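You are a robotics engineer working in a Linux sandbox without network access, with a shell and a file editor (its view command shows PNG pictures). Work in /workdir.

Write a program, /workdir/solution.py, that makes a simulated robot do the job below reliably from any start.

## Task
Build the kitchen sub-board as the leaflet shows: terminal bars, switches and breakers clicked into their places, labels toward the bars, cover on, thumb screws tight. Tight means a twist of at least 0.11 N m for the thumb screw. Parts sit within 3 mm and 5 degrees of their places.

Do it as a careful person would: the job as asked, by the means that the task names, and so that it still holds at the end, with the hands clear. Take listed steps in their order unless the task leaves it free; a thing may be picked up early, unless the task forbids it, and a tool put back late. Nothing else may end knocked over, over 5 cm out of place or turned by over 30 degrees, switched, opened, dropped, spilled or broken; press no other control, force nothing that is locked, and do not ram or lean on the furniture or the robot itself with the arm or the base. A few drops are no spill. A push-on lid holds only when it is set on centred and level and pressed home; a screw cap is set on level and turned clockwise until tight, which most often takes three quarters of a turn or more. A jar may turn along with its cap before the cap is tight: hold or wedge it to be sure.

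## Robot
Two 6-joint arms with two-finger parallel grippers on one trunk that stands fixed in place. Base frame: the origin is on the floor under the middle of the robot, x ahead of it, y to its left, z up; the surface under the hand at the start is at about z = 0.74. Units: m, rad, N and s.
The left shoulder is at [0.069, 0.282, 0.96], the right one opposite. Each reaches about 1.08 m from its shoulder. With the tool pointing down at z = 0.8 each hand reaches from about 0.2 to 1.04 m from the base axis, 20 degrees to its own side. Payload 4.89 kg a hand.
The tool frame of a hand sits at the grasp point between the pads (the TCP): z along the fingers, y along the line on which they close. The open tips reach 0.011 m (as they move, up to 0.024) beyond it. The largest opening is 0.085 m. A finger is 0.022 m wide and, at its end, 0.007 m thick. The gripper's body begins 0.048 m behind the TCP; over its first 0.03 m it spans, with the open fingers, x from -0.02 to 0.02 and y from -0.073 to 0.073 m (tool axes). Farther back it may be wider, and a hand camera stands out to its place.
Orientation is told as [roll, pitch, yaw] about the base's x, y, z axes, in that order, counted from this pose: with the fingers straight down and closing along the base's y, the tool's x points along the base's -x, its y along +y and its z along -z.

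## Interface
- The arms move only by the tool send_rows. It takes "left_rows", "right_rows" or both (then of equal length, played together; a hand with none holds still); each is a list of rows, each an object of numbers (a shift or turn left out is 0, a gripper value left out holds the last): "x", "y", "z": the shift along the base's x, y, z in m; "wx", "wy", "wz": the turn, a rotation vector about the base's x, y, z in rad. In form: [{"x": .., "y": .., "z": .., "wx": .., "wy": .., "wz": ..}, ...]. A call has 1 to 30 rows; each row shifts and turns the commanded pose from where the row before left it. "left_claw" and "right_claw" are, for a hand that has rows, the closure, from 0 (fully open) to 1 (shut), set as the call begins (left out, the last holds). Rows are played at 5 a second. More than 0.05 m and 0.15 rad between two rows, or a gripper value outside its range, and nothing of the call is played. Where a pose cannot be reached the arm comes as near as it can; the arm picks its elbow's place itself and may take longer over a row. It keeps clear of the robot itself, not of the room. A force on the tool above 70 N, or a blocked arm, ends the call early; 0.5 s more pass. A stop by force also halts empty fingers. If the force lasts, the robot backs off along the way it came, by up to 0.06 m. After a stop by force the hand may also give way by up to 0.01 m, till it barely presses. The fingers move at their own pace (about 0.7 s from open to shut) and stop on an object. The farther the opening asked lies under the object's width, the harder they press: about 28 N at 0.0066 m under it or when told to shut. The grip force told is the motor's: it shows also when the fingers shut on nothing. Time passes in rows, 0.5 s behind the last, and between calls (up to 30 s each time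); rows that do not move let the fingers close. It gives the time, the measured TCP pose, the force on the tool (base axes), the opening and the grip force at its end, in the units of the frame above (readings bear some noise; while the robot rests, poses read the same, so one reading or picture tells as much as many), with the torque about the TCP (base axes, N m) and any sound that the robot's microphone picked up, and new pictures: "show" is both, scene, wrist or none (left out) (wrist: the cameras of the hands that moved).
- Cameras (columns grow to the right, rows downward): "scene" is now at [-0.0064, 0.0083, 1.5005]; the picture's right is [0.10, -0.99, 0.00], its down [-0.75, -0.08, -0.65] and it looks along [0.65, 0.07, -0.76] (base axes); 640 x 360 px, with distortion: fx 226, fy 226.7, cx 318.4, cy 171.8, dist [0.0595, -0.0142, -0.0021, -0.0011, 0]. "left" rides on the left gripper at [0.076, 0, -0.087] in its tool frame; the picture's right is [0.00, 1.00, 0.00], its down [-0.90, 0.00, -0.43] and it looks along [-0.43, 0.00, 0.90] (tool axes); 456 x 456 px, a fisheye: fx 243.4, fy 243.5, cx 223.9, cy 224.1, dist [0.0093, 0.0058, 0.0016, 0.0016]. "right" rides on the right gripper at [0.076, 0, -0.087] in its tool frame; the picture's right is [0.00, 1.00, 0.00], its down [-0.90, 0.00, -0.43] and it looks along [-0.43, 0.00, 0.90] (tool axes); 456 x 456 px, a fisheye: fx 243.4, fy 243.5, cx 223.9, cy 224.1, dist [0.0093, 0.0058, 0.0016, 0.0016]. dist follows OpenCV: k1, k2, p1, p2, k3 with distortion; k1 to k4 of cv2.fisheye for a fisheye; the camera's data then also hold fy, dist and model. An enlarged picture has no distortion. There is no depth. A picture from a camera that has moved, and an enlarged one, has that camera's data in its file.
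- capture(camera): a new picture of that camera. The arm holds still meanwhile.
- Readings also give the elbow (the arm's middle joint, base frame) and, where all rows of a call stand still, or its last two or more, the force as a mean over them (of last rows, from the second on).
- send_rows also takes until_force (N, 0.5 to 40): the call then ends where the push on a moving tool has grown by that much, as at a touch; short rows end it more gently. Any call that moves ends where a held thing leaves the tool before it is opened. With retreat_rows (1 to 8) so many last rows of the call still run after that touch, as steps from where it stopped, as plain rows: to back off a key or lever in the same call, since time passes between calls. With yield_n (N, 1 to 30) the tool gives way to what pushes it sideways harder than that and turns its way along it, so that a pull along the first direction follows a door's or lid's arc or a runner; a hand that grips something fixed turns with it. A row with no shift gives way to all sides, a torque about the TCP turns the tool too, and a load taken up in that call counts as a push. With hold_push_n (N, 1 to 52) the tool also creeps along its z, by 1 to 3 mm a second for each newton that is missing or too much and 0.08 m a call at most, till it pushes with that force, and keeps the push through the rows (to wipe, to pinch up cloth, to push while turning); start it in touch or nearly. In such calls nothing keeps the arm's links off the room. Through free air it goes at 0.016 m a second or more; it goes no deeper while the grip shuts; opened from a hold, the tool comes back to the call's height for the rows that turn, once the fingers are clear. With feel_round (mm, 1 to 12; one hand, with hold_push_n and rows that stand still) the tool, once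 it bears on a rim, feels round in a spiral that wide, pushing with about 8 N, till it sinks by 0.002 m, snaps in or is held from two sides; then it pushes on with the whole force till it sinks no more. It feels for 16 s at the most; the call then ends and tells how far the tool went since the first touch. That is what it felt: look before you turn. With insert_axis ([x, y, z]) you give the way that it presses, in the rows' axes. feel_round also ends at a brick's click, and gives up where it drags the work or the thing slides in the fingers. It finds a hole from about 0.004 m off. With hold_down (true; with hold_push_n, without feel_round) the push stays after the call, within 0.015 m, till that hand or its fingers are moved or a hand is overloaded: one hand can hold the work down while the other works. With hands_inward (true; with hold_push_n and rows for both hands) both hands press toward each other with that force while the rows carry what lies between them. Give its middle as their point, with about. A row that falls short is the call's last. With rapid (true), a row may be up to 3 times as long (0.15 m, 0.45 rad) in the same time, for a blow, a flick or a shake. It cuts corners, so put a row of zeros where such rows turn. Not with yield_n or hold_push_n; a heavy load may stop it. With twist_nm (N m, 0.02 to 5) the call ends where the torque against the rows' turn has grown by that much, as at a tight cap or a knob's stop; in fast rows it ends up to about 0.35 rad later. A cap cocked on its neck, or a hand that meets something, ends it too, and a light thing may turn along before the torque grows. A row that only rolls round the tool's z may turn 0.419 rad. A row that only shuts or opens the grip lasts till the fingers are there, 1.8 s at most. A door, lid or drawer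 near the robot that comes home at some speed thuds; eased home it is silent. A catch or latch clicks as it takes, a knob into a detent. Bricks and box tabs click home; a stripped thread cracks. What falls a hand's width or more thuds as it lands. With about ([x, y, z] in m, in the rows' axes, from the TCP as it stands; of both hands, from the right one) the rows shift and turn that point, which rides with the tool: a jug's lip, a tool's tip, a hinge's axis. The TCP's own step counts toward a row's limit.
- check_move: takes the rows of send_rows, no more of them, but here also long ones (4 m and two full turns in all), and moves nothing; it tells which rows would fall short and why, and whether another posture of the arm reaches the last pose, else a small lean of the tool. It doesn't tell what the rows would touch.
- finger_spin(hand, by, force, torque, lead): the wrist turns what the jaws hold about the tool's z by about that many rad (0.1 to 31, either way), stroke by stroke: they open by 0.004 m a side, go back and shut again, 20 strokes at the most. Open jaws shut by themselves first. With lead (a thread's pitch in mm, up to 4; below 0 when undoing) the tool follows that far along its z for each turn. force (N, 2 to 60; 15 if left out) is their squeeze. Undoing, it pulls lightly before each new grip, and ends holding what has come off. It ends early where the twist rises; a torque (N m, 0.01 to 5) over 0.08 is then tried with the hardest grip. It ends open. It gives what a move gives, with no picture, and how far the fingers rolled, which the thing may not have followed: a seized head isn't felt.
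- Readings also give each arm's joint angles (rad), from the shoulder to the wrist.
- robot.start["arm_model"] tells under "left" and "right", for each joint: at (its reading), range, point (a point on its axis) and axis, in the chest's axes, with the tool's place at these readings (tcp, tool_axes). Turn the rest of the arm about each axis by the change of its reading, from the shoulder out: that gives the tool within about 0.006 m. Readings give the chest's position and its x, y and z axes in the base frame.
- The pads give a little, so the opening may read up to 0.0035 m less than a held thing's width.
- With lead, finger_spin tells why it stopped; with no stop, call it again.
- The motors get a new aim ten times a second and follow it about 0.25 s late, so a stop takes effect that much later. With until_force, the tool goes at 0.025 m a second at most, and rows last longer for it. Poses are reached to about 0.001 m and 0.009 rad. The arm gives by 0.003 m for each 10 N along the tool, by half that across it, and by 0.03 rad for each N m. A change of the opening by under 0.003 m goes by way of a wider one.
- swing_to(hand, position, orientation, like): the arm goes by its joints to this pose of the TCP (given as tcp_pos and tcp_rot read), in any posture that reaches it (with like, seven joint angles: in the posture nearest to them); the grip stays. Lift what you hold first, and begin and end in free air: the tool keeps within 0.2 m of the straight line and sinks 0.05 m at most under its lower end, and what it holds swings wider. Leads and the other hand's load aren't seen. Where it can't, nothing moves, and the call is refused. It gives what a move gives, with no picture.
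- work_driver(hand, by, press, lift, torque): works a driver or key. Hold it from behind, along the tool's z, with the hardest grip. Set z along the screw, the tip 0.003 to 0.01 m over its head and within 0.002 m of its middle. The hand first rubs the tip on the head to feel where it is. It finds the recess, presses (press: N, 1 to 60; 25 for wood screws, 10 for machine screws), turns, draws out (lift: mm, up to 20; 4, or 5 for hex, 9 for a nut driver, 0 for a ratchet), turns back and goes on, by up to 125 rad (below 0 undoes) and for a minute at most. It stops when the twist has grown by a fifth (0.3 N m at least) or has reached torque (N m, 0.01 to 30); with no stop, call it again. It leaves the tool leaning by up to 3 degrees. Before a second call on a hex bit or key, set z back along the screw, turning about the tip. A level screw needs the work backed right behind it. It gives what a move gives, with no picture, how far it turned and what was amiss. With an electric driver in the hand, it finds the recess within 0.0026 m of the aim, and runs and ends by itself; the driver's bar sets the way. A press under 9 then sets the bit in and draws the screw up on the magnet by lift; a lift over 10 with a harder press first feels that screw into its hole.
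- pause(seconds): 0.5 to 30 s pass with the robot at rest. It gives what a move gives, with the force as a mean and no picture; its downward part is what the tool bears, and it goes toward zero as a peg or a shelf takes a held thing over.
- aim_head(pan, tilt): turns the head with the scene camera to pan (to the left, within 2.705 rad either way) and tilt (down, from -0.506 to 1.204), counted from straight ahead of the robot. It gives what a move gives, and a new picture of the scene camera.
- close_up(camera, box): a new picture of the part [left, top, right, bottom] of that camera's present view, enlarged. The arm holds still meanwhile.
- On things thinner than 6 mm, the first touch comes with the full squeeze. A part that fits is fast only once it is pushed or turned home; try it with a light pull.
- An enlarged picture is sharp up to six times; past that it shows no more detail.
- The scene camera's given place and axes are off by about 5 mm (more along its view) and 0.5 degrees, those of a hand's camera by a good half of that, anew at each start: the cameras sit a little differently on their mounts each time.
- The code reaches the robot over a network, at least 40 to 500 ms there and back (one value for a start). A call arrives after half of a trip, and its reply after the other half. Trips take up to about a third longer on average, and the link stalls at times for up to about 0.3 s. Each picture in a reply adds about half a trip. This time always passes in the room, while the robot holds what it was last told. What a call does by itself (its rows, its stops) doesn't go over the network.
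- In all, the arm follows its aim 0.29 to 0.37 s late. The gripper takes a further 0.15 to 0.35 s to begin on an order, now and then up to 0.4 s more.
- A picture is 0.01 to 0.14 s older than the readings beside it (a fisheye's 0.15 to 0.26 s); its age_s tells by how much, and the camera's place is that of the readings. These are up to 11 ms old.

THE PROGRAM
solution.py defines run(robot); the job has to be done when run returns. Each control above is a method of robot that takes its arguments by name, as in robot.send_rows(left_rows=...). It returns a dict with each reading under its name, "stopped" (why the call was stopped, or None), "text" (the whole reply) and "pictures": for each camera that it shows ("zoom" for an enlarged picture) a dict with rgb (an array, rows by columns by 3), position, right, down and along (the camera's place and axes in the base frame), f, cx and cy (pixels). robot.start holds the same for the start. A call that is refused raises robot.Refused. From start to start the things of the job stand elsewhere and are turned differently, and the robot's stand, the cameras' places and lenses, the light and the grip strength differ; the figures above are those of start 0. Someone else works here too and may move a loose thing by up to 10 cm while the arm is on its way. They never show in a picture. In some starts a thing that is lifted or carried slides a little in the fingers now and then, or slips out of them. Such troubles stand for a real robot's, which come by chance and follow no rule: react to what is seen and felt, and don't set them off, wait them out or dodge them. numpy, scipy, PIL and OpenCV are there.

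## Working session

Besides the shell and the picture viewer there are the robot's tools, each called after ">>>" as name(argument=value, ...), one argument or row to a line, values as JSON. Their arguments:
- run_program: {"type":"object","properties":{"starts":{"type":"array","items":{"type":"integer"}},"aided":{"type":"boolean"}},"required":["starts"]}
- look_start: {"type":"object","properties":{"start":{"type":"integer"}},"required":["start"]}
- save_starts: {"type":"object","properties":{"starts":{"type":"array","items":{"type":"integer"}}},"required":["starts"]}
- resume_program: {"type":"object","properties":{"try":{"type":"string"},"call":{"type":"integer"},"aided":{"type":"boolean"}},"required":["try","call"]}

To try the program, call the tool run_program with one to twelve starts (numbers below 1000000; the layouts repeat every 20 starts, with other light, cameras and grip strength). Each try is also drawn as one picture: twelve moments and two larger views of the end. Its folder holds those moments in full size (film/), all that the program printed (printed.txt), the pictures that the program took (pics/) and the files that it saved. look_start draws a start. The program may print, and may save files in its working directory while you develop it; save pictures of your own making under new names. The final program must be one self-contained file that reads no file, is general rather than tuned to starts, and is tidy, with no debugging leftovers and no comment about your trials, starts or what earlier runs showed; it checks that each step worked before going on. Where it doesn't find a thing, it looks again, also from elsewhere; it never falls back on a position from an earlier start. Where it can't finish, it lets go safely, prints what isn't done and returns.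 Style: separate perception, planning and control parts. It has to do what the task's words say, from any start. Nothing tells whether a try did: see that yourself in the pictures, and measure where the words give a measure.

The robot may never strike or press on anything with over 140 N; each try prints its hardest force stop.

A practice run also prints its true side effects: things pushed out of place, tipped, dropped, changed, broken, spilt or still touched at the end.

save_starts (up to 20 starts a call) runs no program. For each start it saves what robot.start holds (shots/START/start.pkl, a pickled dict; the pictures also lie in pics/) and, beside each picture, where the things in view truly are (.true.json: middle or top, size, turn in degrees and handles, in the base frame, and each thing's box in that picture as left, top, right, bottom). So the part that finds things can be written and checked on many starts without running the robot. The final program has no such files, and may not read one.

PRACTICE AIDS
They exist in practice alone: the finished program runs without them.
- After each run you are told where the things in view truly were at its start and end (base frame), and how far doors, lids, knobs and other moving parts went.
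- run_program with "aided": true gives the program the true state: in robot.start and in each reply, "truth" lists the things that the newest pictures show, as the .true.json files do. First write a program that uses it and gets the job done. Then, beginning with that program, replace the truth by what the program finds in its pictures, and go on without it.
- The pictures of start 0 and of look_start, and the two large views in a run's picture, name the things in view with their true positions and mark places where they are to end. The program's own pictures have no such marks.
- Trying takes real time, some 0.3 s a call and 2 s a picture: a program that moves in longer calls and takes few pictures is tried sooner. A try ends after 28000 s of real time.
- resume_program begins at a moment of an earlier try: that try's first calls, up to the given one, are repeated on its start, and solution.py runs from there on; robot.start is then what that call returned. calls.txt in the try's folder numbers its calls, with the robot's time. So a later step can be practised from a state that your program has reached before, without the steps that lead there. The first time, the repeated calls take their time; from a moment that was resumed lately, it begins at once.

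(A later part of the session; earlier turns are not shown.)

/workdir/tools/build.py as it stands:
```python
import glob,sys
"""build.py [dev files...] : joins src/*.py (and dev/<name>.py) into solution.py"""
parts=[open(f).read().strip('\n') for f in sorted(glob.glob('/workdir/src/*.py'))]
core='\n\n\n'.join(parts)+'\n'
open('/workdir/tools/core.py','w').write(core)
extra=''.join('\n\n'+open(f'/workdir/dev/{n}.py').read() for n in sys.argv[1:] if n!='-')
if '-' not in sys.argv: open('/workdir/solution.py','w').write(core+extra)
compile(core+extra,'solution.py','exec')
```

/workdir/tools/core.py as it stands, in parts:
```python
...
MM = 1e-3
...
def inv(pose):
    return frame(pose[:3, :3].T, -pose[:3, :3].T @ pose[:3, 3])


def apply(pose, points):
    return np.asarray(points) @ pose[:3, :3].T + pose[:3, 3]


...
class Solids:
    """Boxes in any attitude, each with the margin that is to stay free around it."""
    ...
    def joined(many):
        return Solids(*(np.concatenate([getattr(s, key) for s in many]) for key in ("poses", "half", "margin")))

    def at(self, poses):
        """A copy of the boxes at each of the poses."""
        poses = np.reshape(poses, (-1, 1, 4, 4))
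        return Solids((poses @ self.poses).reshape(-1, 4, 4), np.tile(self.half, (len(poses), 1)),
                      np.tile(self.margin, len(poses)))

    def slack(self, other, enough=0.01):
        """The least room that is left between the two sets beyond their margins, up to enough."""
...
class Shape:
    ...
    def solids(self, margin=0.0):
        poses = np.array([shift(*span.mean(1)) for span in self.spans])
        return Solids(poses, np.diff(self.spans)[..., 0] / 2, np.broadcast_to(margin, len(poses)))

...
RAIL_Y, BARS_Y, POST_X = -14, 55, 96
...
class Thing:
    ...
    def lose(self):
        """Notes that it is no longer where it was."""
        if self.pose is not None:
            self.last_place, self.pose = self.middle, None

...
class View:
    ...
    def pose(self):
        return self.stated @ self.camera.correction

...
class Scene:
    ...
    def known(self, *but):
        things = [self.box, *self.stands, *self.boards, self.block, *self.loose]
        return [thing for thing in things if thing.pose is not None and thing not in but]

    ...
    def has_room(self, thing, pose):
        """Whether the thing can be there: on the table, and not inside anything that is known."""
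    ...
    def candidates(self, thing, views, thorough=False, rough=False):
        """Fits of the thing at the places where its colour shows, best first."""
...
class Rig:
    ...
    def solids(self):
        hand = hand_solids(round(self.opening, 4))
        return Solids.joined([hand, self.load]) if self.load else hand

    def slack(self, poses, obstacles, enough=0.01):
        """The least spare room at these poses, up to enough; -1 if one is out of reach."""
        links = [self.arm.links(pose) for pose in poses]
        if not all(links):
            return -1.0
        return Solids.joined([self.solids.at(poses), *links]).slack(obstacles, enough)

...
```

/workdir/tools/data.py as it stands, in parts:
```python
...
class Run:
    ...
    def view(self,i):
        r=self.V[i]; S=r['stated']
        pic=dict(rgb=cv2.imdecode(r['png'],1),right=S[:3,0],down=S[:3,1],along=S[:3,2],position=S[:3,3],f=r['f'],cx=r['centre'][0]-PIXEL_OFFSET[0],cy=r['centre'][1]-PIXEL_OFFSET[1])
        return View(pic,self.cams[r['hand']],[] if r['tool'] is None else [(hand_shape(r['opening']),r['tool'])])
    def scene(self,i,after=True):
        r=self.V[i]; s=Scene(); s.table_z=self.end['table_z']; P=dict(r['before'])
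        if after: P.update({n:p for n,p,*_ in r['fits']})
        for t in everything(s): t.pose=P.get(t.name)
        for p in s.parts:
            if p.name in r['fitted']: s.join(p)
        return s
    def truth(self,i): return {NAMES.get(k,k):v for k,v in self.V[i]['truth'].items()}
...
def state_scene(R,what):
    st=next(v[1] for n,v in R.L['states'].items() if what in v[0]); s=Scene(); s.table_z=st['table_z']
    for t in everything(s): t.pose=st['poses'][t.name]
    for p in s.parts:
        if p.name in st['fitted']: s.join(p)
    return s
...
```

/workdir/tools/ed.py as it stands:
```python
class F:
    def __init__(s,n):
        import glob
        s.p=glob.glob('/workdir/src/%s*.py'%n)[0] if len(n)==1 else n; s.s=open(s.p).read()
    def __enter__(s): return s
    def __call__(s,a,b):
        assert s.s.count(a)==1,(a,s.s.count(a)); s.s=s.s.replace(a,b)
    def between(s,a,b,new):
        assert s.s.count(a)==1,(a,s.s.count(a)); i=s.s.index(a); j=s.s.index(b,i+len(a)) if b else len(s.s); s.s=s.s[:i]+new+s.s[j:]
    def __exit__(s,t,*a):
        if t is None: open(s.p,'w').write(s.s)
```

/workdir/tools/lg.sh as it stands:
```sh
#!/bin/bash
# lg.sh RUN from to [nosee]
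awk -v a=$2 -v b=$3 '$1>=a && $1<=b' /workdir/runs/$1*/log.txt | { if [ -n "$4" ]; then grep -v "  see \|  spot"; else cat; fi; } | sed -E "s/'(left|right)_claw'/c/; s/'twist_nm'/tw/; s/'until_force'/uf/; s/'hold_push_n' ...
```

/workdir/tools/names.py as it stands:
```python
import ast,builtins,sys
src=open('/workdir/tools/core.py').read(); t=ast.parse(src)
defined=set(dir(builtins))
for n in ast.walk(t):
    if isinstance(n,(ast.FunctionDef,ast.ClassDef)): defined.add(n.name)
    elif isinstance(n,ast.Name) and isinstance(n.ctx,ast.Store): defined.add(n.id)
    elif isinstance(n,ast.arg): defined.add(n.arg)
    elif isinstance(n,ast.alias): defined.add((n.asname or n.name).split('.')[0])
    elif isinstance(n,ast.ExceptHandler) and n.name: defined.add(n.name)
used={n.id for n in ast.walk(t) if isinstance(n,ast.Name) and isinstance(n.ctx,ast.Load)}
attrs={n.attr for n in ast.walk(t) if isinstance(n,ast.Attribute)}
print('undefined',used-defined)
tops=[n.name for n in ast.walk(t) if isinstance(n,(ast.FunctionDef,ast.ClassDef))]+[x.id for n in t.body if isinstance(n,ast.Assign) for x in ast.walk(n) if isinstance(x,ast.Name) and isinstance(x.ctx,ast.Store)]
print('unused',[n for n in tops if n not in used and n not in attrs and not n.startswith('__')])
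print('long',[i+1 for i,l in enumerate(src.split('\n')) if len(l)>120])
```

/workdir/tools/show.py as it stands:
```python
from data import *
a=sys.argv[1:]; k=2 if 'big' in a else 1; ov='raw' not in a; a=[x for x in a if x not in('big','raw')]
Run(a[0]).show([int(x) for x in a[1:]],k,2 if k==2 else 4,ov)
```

```bash
cd /workdir/tools; export OMP_NUM_THREADS=1 OPENBLAS_NUM_THREADS=1; cat > t1.py <<'E'
from data import *
R=Run('../runs/022_start524')
s=R.scene(157); p=s.parts[-1]; print(p.middle*1e3, [ (t['centre'],t['tilt']) for t in R.truth(157)['thumb screw']]); p.lose()
V=[R.view(i) for i in (157,158,159)]
for th in (False,True):
    t0=time.time()
    for f in s.candidates(p,V,th): print(th,f.weight,apply(f.pose,p.shape.middle)*1e3,f.pose[:3,2])
    print(time.time()-t0)
E
python t1.py
```

```text
[641.44  45.65 815.39] [([0.644, 0.052, 0.824], 87), ([0.46, 0.027, 0.819], 0)]
7.41387677192688
True 0.6995642054267539 [642.72  42.55 816.58] [-0.12  0.32  0.94]
55.603238582611084
```

```bash
cd /workdir/tools; export OMP_NUM_THREADS=1 OPENBLAS_NUM_THREADS=1; python show.py ../runs/022_start524 157 158 159 161; grep -n '!!' ../runs/022_start524/log.txt; ./lg.sh 022_start524 470 560 | head -70
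```

```text
317:303   741 !! insert it slipped in the fingers
427:450  1138 !! fit it is not in its seat
442:485  1221 !! grasp the fingers did not shut on it as planned
470:532  1330 !! fit it is not in its seat
470 1184 see back box v**** e0.70 c0.68 s1.0 [550.5 59.8 775.3] y12.1 t0.0 | true d[-0.5 -0.2 0.3] y12 t0
470 1184 see second th v**** e0.55 c0.63 s1.0 [642.0 44.9 816.5] y73.6 t0.0 | true d[-2.0 -7.1 -7.5] y160 t87
476 1201 see second th v*** e0.59 c0.71 s1.0 [641.4 45.7 815.4] y74.2 t0.0 | true d[-2.6 -6.3 -8.6] y160 t87
476 1201 plan right seat w18/32 tcp [1 -3 41] z [0.00 0.00 -1.00] lean 0.00/0.00 roll -0.2/0.2 3s
478 1211 r 2 {c: 0.62} [642.4 46.3 875.0] F [-0 0 -1] w32.5 g0 
479 1211 see second th v160 e0.65 c0.69 s0.9 [641.5 45.3 815.4] y74.2 t0.0 | true d[-2.5 -6.7 -8.6] y160 t87
481 1214 see second th v161 e0.70 c0.70 s0.9 [641.5 45.1 815.4] y74.2 t0.0 | true d[-2.5 -6.9 -8.6] y160 t87
482 1215 r 2 {uf: 4} [644.5 46.4 857.9] F [-0 0 0] w32.5 g0 
483 1217 r 4 {uf: 4} [645.1 45.4 842.7] F [-0 0 -1] w32.5 g0 
484 1219 r 3 {c: 1.0} [645.0 45.7 843.4] F [1 -0 3] w22.7 g26 
485 1221 r 2 {c: 0.62} [645.1 45.4 842.5] F [1 0 -0] w32.2 g0 
485 1221 !! grasp the fingers did not shut on it as planned
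485 1221 RECOVER
498 1255 r 2 {c: 0.0} [578.1 -121.8 1089.6] F [-0 1 1] w85.2 g0 
505 1267 see back box v**** e0.69 c0.69 s1.0 [550.6 60.0 775.2] y12.1 t0.0 | true d[-0.4 -0.0 0.2] y12 t0
505 1267 see second th v**** e0.57 c0.63 s1.0 [640.2 39.5 817.0] y83.1 t0.0 | true d[-2.8 -6.5 -7.0] y155 t87
511 1284 see second th v*** e0.62 c0.69 s1.0 [639.9 40.4 815.1] y83.7 t0.0 | true d[-3.1 -5.6 -8.9] y155 t87
511 1284 plan right seat w18/32 tcp [-3 -5 41] z [0.00 0.00 -1.00] lean 0.00/0.00 roll -1.1/0.2 3s
513 1295 r 2 {c: 0.62} [643.8 37.9 877.4] F [0 -1 -1] w32.3 g0 
514 1295 see second th v173 e0.53 c0.59 s0.9 [640.3 40.4 815.1] y92.2 t0.0 | true d[-2.7 -5.6 -8.9] y155 t87
516 1297 see second th v174 e0.62 c0.61 s0.9 [640.4 40.2 815.1] y92.0 t0.0 | true d[-2.6 -5.8 -8.9] y155 t87
517 1300 r 2 {uf: 4} [646.5 37.4 858.3] F [-0 -1 0] w32.3 g0 
518 1301 r 4 {uf: 4} [646.5 37.9 842.4] F [0 -1 0] w32.3 g0 
519 1303 r 3 {c: 1.0} [646.7 37.8 844.5] F [-0 0 4] w22.0 g26 
520 1305 r 6 {uf: 8} [646.6 37.8 867.1] F [-0 0 -1] w22.0 g27 
522 1310 see second th v175 e0.41 c0.58 s1.0 [646.2 66.5 880.5] y162.0 t0.0 | true d[4.2 -2.5 -4.5] y170 t56
522 1310 held True [-0.1 0.4 -2.3] [2 -1 -2]
523 1310 see back box v176 e0.71 c0.67 s0.6 [550.2 60.0 775.2] y12.1 t0.0 | true d[-0.8 0.0 0.2] y12 t0
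525 1317 r 10 {uf: 4} [651.7 70.2 858.5] F [0 0 -0] w22.0 g27 
526 1317 see second th v177 e0.57 c0.60 s1.0 [646.1 67.2 831.0] y162.1 t1.9 | true d[4.1 -1.8 -5.0] y170 t56
526 1317 held True [-0.7 0.2 0.4] [29 -35 -2]
527 1317 see back box v178 e0.92 c0.71 s0.4 [550.3 59.9 775.5] y12.1 t0.0 | true d[-0.7 -0.1 0.5] y12 t0
528 1320 r 2 {uf: 4} [653.2 70.3 859.7] F [0 -0 -0] w22.0 g27 
529 1326 r 29 {uf: 2.5} [653.8 70.2 843.6] F [-0 0 0] w22.0 g27 28: STOP 
529 1326 pressed -2.4 [-0.0 0.4 -2.4]
529 1326 push True [0.0 0.2 -2.4 3.2 2.3 -1.3]
531 1330 r 2 {c: 0.29} [655.2 69.6 867.1] F [0 -0 0] w60.7 g0 
532 1330 see back box v179 e0.94 c0.68 s0.4 [550.1 60.0 775.6] y12.2 t0.0 | true d[-0.9 -0.0 0.6] y12 t0
532 1330 see second th v179 e0.06 c0.03 s1.0 [646.8 65.6 815.6] y162.1 t0.0 | true d[-117.2 76.6 66.6] y-105 t90
532 1330 !! fit it is not in its seat
532 1330 RECOVER
545 1364 r 2 {c: 0.0} [579.9 -121.3 1090.0] F [0 -0 0] w85.3 g0 
552 1376 see back box v**** e0.68 c0.70 s0.9 [550.7 59.7 775.6] y12.0 t0.0 | true d[-0.3 -0.3 0.6] y12 t0
552 1376 see second th v**** e0.21 c0.02 s1.0 [646.0 68.6 820.0] y162.8 t0.0 | true d[-118.0 79.6 71.0] y-105 t90
552 1376 FIND
559 1396 spot second th e0.74 c0.66 s1.0 [763.3 -10.4 749.3] y163.3 t89.9 | true d[-0.7 0.6 0.3] y-105 t90 2s
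```

View /workdir/view/a.png

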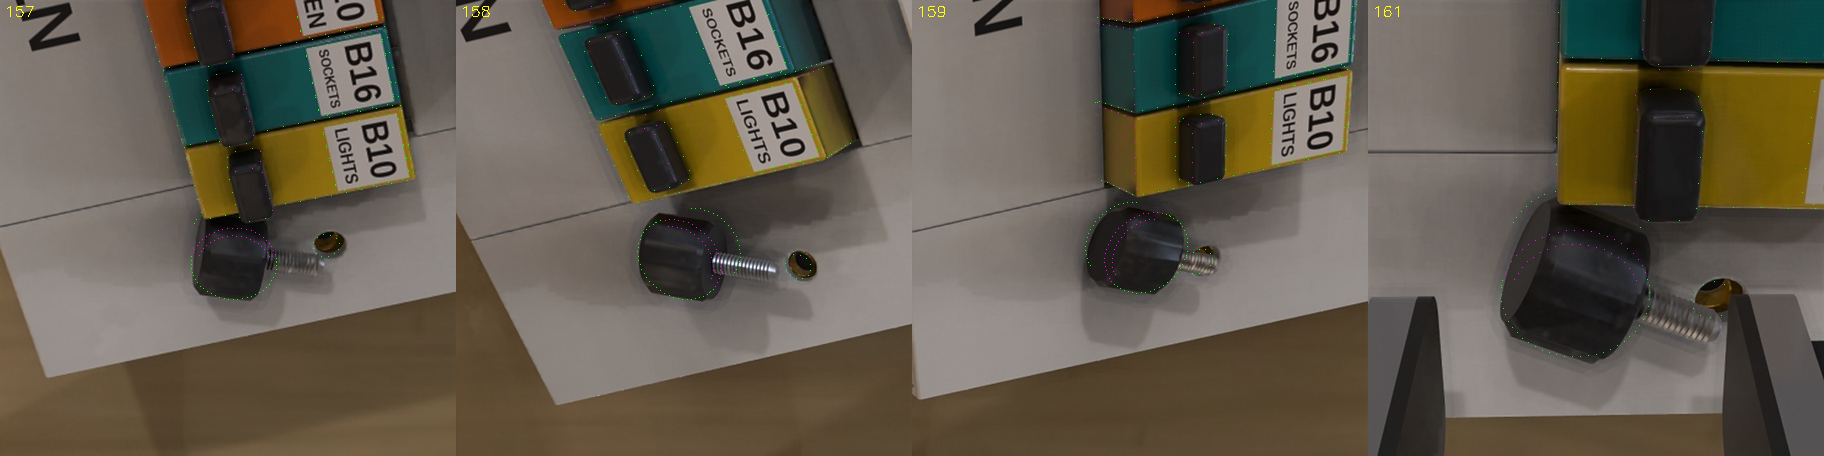

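```bash
cd /workdir/tools; export OMP_NUM_THREADS=1 OPENBLAS_NUM_THREADS=1; cat > t1.py <<'E'
from data import *
for d in sorted(glob.glob('../runs/021*')+glob.glob('../runs/022*')+glob.glob('../runs/019*')):
    try: R=Run(d); s=state_scene(R,'fit blue')
    except Exception as e: continue
    out=[]
    for th in s.known(s.block):
        others=[t.shape.solids().at(t.pose) for t in s.known(th,*s.boards)]
        sl=th.shape.solids().at(th.pose).slack(Solids.joined(others))
        if sl<-0.001 and 'board' not in th.name: out.append((th.name[:8],round(sl*1e3,1)))
    print(d[-8:],out)
E
python t1.py; cat ../tab.txt | head -20
```

```text
== 0 [0.5929, 0.3211, 1.0602] [0.6195, -0.2331, 1.0873] [0.105, 0.86]
  back box     0.681 0.075 0.775 | 96.0 0 0.74 0.811 
  cover        0.54 0.423 0.775 | 5.0 3 0.74 0.809 
  red main swi 0.721 -0.328 0.787 | 98.0 0 0.749 0.825 
  grey trip sw 0.887 -0.251 0.76 | 98.0 90 0.74 0.78 
  purple hob b 0.591 -0.219 0.787 | -92.0 0 0.749 0.825 
  blue termina 0.863 0.373 0.752 | 20.0 0 0.74 0.765 
  green termin 0.825 0.558 0.752 | 63.0 0 0.74 0.765 
  thumb screw  0.804 0.474 0.763 | -64.0 0 0.749 0.777 
  thumb screw  0.795 0.437 0.763 | -86.0 0 0.749 0.777 
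  parts board  0.675 0.375 0.753 | -90.0 0 0.74 0.767 
  parts board  0.661 -0.222 0.744 | -92.0 0 0.74 0.749 
== 1 [0.6416, 0.3082, 0.9959] [0.5235, -0.2, 1.0649] [0.086, 0.874]
  back box     0.609 0.065 0.775 | 26.0 0 0.74 0.811 
  cover        0.546 0.36 0.776 | 97.0 5 0.74 0.813 
  red main swi 0.686 -0.41 0.778 | 122.0 0 0.74 0.816 
  grey trip sw 0.77 -0.419 0.758 | -101.0 90 0.74 0.775 
  purple hob b 0.605 -0.235 0.787 | -90.0 0 0.749 0.825 
  blue termina 0.932 0.499 0.752 | -31.0 0 0.74 0.765 
  green termin 0.681 0.548 0.752 | 125.0 0 0.74 0.765 
```

```bash
cd /workdir/tools; export OMP_NUM_THREADS=1 OPENBLAS_NUM_THREADS=1; sed -i "s/'fit blue'/'blue'/; s/except Exception as e: continue/except Exception as e: print(d,repr(e)); continue/" t1.py; python t1.py
```

```text
start400 []
start401 []
start402 []
start404 []
start405 []
start407 []
start408 []
start410 []
start411 []
start412 []
start414 []
start418 []
../runs/021_start500 StopIteration()
../runs/021_start502 StopIteration()
../runs/021_start503 StopIteration()
../runs/021_start504 StopIteration()
../runs/021_start506 StopIteration()
../runs/021_start507 StopIteration()
../runs/021_start509 StopIteration()
../runs/021_start512 StopIteration()
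../runs/021_start513 StopIteration()
../runs/021_start515 StopIteration()
../runs/021_start516 StopIteration()
../runs/021_start517 StopIteration()
start520 []
start522 []
start523 []
start524 []
start526 []
start527 []
start529 []
start532 []
start533 []
start535 []
start536 []
start537 []
```

```bash
cd /workdir; export OMP_NUM_THREADS=1 OPENBLAS_NUM_THREADS=1; PYTHONPATH=tools python - <<'E'
from ed import F
with F('d') as r:
    r('''        return not others or thing.shape.solids().at(pose).slack(Solids.joined(others)) > -9.5 * MM
''','''        at_post = thing.is_round and self.box.pose is not None and np.hypot(
            *np.abs(apply(inv(self.box.pose), middle)[:2] / MM - (0, RAIL_Y)) - (POST_X, 0)) < 4
        overlap = (9.5 if at_post else 5) * MM
        return not others or thing.shape.solids().at(pose).slack(Solids.joined(others)) > -overlap
''')
E
python tools/build.py log torq drop; cd tools; cat > t1.py <<'E'
from data import *
R=Run('../runs/022_start524')
s=R.scene(157); p=s.parts[-1]; print(p.middle*1e3, [ (t['centre'],t['tilt']) for t in R.truth(157)['thumb screw']]); p.lose()
V=[R.view(i) for i in (157,158,159)]
f0=core.refine
def rf(*a,**k):
    f=f0(*a,**k); print('   ',round(f.edges,2),round(f.colours,2),apply(f.pose,p.shape.middle)*1e3,f.pose[:3,2],s.has_room(p,f.pose)); return f
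core.refine=rf
for th in (True,):
    t0=time.time()
    for f in s.candidates(p,V,th): print(th,f.weight,apply(f.pose,p.shape.middle)*1e3,f.pose[:3,2])
    print(time.time()-t0)
E
python t1.py
```

```text
[641.44  45.65 815.39] [([0.644, 0.052, 0.824], 87), ([0.46, 0.027, 0.819], 0)]
    0.0 0.0 [631.71  37.01 757.41] [ 0.7   0.72 -0.02] False
    0.0 0.0 [631.71  37.01 757.41] [ 0.14  0.99 -0.01] False
    0.0 0.0 [631.71  37.01 757.41] [-0.46  0.89 -0.  ] False
    0.0 0.0 [631.71  37.01 757.41] [-0.9   0.44  0.01] False
    0.0 0.0 [631.71  37.01 779.41] [ 0.7   0.72 -0.02] False
    0.0 0.0 [631.71  37.01 779.41] [ 0.14  0.99 -0.01] False
    0.0 0.0 [631.71  37.01 779.41] [-0.46  0.89 -0.  ] False
    0.0 0.0 [631.71  37.01 779.41] [-0.9   0.44  0.01] False
    0.7 0.7 [642.72  42.55 816.58] [-0.12  0.32  0.94] False
    0.72 0.65 [643.15  49.68 817.88] [-0.2  -0.63  0.75] False
    0.72 0.64 [643.07  49.85 818.29] [-0.2  -0.65  0.74] False
    0.61 0.55 [642.2   52.23 818.66] [-0.01 -0.87  0.49] True
    0.76 0.59 [643.94  51.48 823.85] [-0.3  -0.95 -0.01] True
    0.76 0.58 [643.98  51.54 823.8 ] [-0.3  -0.95 -0.02] True
    0.77 0.58 [644.06  51.52 823.8 ] [-0.31 -0.95 -0.02] True
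    0.77 0.58 [644.01  51.5  823.81] [-0.31 -0.95 -0.02] True
    0.0 0.0 [586.71  -2.99 757.41] [ 0.7   0.72 -0.02] False
    0.0 0.0 [586.71  -2.99 757.41] [ 0.14  0.99 -0.01] False
    0.0 0.0 [586.71  -2.99 757.41] [-0.46  0.89 -0.  ] False
    0.0 0.0 [586.71  -2.99 757.41] [-0.9   0.44  0.01] False
    0.0 0.0 [586.71  -2.99 779.41] [ 0.7   0.72 -0.02] True
    0.0 0.0 [586.71  -2.99 779.41] [ 0.14  0.99 -0.01] True
    0.0 0.0 [586.71  -2.99 779.41] [-0.46  0.89 -0.  ] True
    0.0 0.0 [586.71  -2.99 779.41] [-0.9   0.44  0.01] True
    0.11 -0.15 [581.64   8.02 808.21] [-0.21  0.06  0.98] False
    0.05 -0.13 [582.4    9.36 804.71] [-0.46 -0.25 -0.85] False
    0.0 -0.16 [582.37   8.64 804.09] [-0.46 -0.21 -0.86] False
    0.43 -0.01 [583.36  12.49 804.94] [-0.54  0.17 -0.82] False
    0.23 -0.01 [587.21   5.78 822.16] [-0.98  0.17 -0.1 ] True
    0.22 -0.04 [587.02   5.88 822.01] [-0.98  0.19 -0.1 ] False
    0.21 -0.03 [586.03   6.52 821.04] [-0.95  0.24 -0.19] True
    0.22 -0.05 [586.15   6.36 821.22] [-0.97  0.21 -0.13] True
    0.0 0.0 [591.71  77.01 757.41] [ 0.7   0.72 -0.02] False
    0.0 0.0 [591.71  77.01 757.41] [ 0.14  0.99 -0.01] False
    0.0 0.0 [591.71  77.01 757.41] [-0.46  0.89 -0.  ] False
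    0.0 0.0 [591.71  77.01 757.41] [-0.9   0.44  0.01] False
    0.0 0.0 [591.71  77.01 779.41] [ 0.7   0.72 -0.02] False
    0.0 0.0 [591.71  77.01 779.41] [ 0.14  0.99 -0.01] False
    0.0 0.0 [591.71  77.01 779.41] [-0.46  0.89 -0.  ] False
    0.0 0.0 [591.71  77.01 779.41] [-0.9   0.44  0.01] False
    0.13 0.47 [600.76  90.55 810.48] [-0.06  0.16 -0.99] False
    0.04 0.65 [597.76  82.45 807.32] [ 0.19 -0.73 -0.66] False
    0.12 0.6 [597.54  82.13 808.11] [ 0.22 -0.82 -0.54] False
    0.07 0.69 [596.3   83.41 806.44] [ 0.46 -0.42 -0.78] False
    0.56 0.46 [589.34  84.31 818.87] [-0.96 -0.24 -0.11] False
    0.48 0.34 [588.8   85.67 823.29] [-0.95 -0.26 -0.16] True
    0.47 0.43 [589.09  84.77 820.39] [-0.96 -0.25 -0.13] False
    0.45 0.43 [589.1   84.85 820.63] [-0.96 -0.25 -0.13] False
    0.47 0.44 [587.44  91.99 842.75] [-0.95 -0.26 -0.16] True
    0.48 0.4 [586.94  91.88 842.81] [-0.93 -0.28 -0.23] True
    0.44 0.22 [594.36  93.88 848.75] [ 0.31 -0.92  0.24] True
    0.4 0.22 [594.25  94.08 849.55] [ 0.29 -0.93  0.23] True
True 0.6778376633215499 [644.06  51.52 823.8 ] [-0.31 -0.95 -0.02]
True 0.3528888057555965 [587.44  91.99 842.75] [-0.95 -0.26 -0.16]
130.1233639717102
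```

```bash
cd /workdir; python tools/build.py log torq drop; python tools/names.py
```

```text
undefined set()
unused []
long []
```

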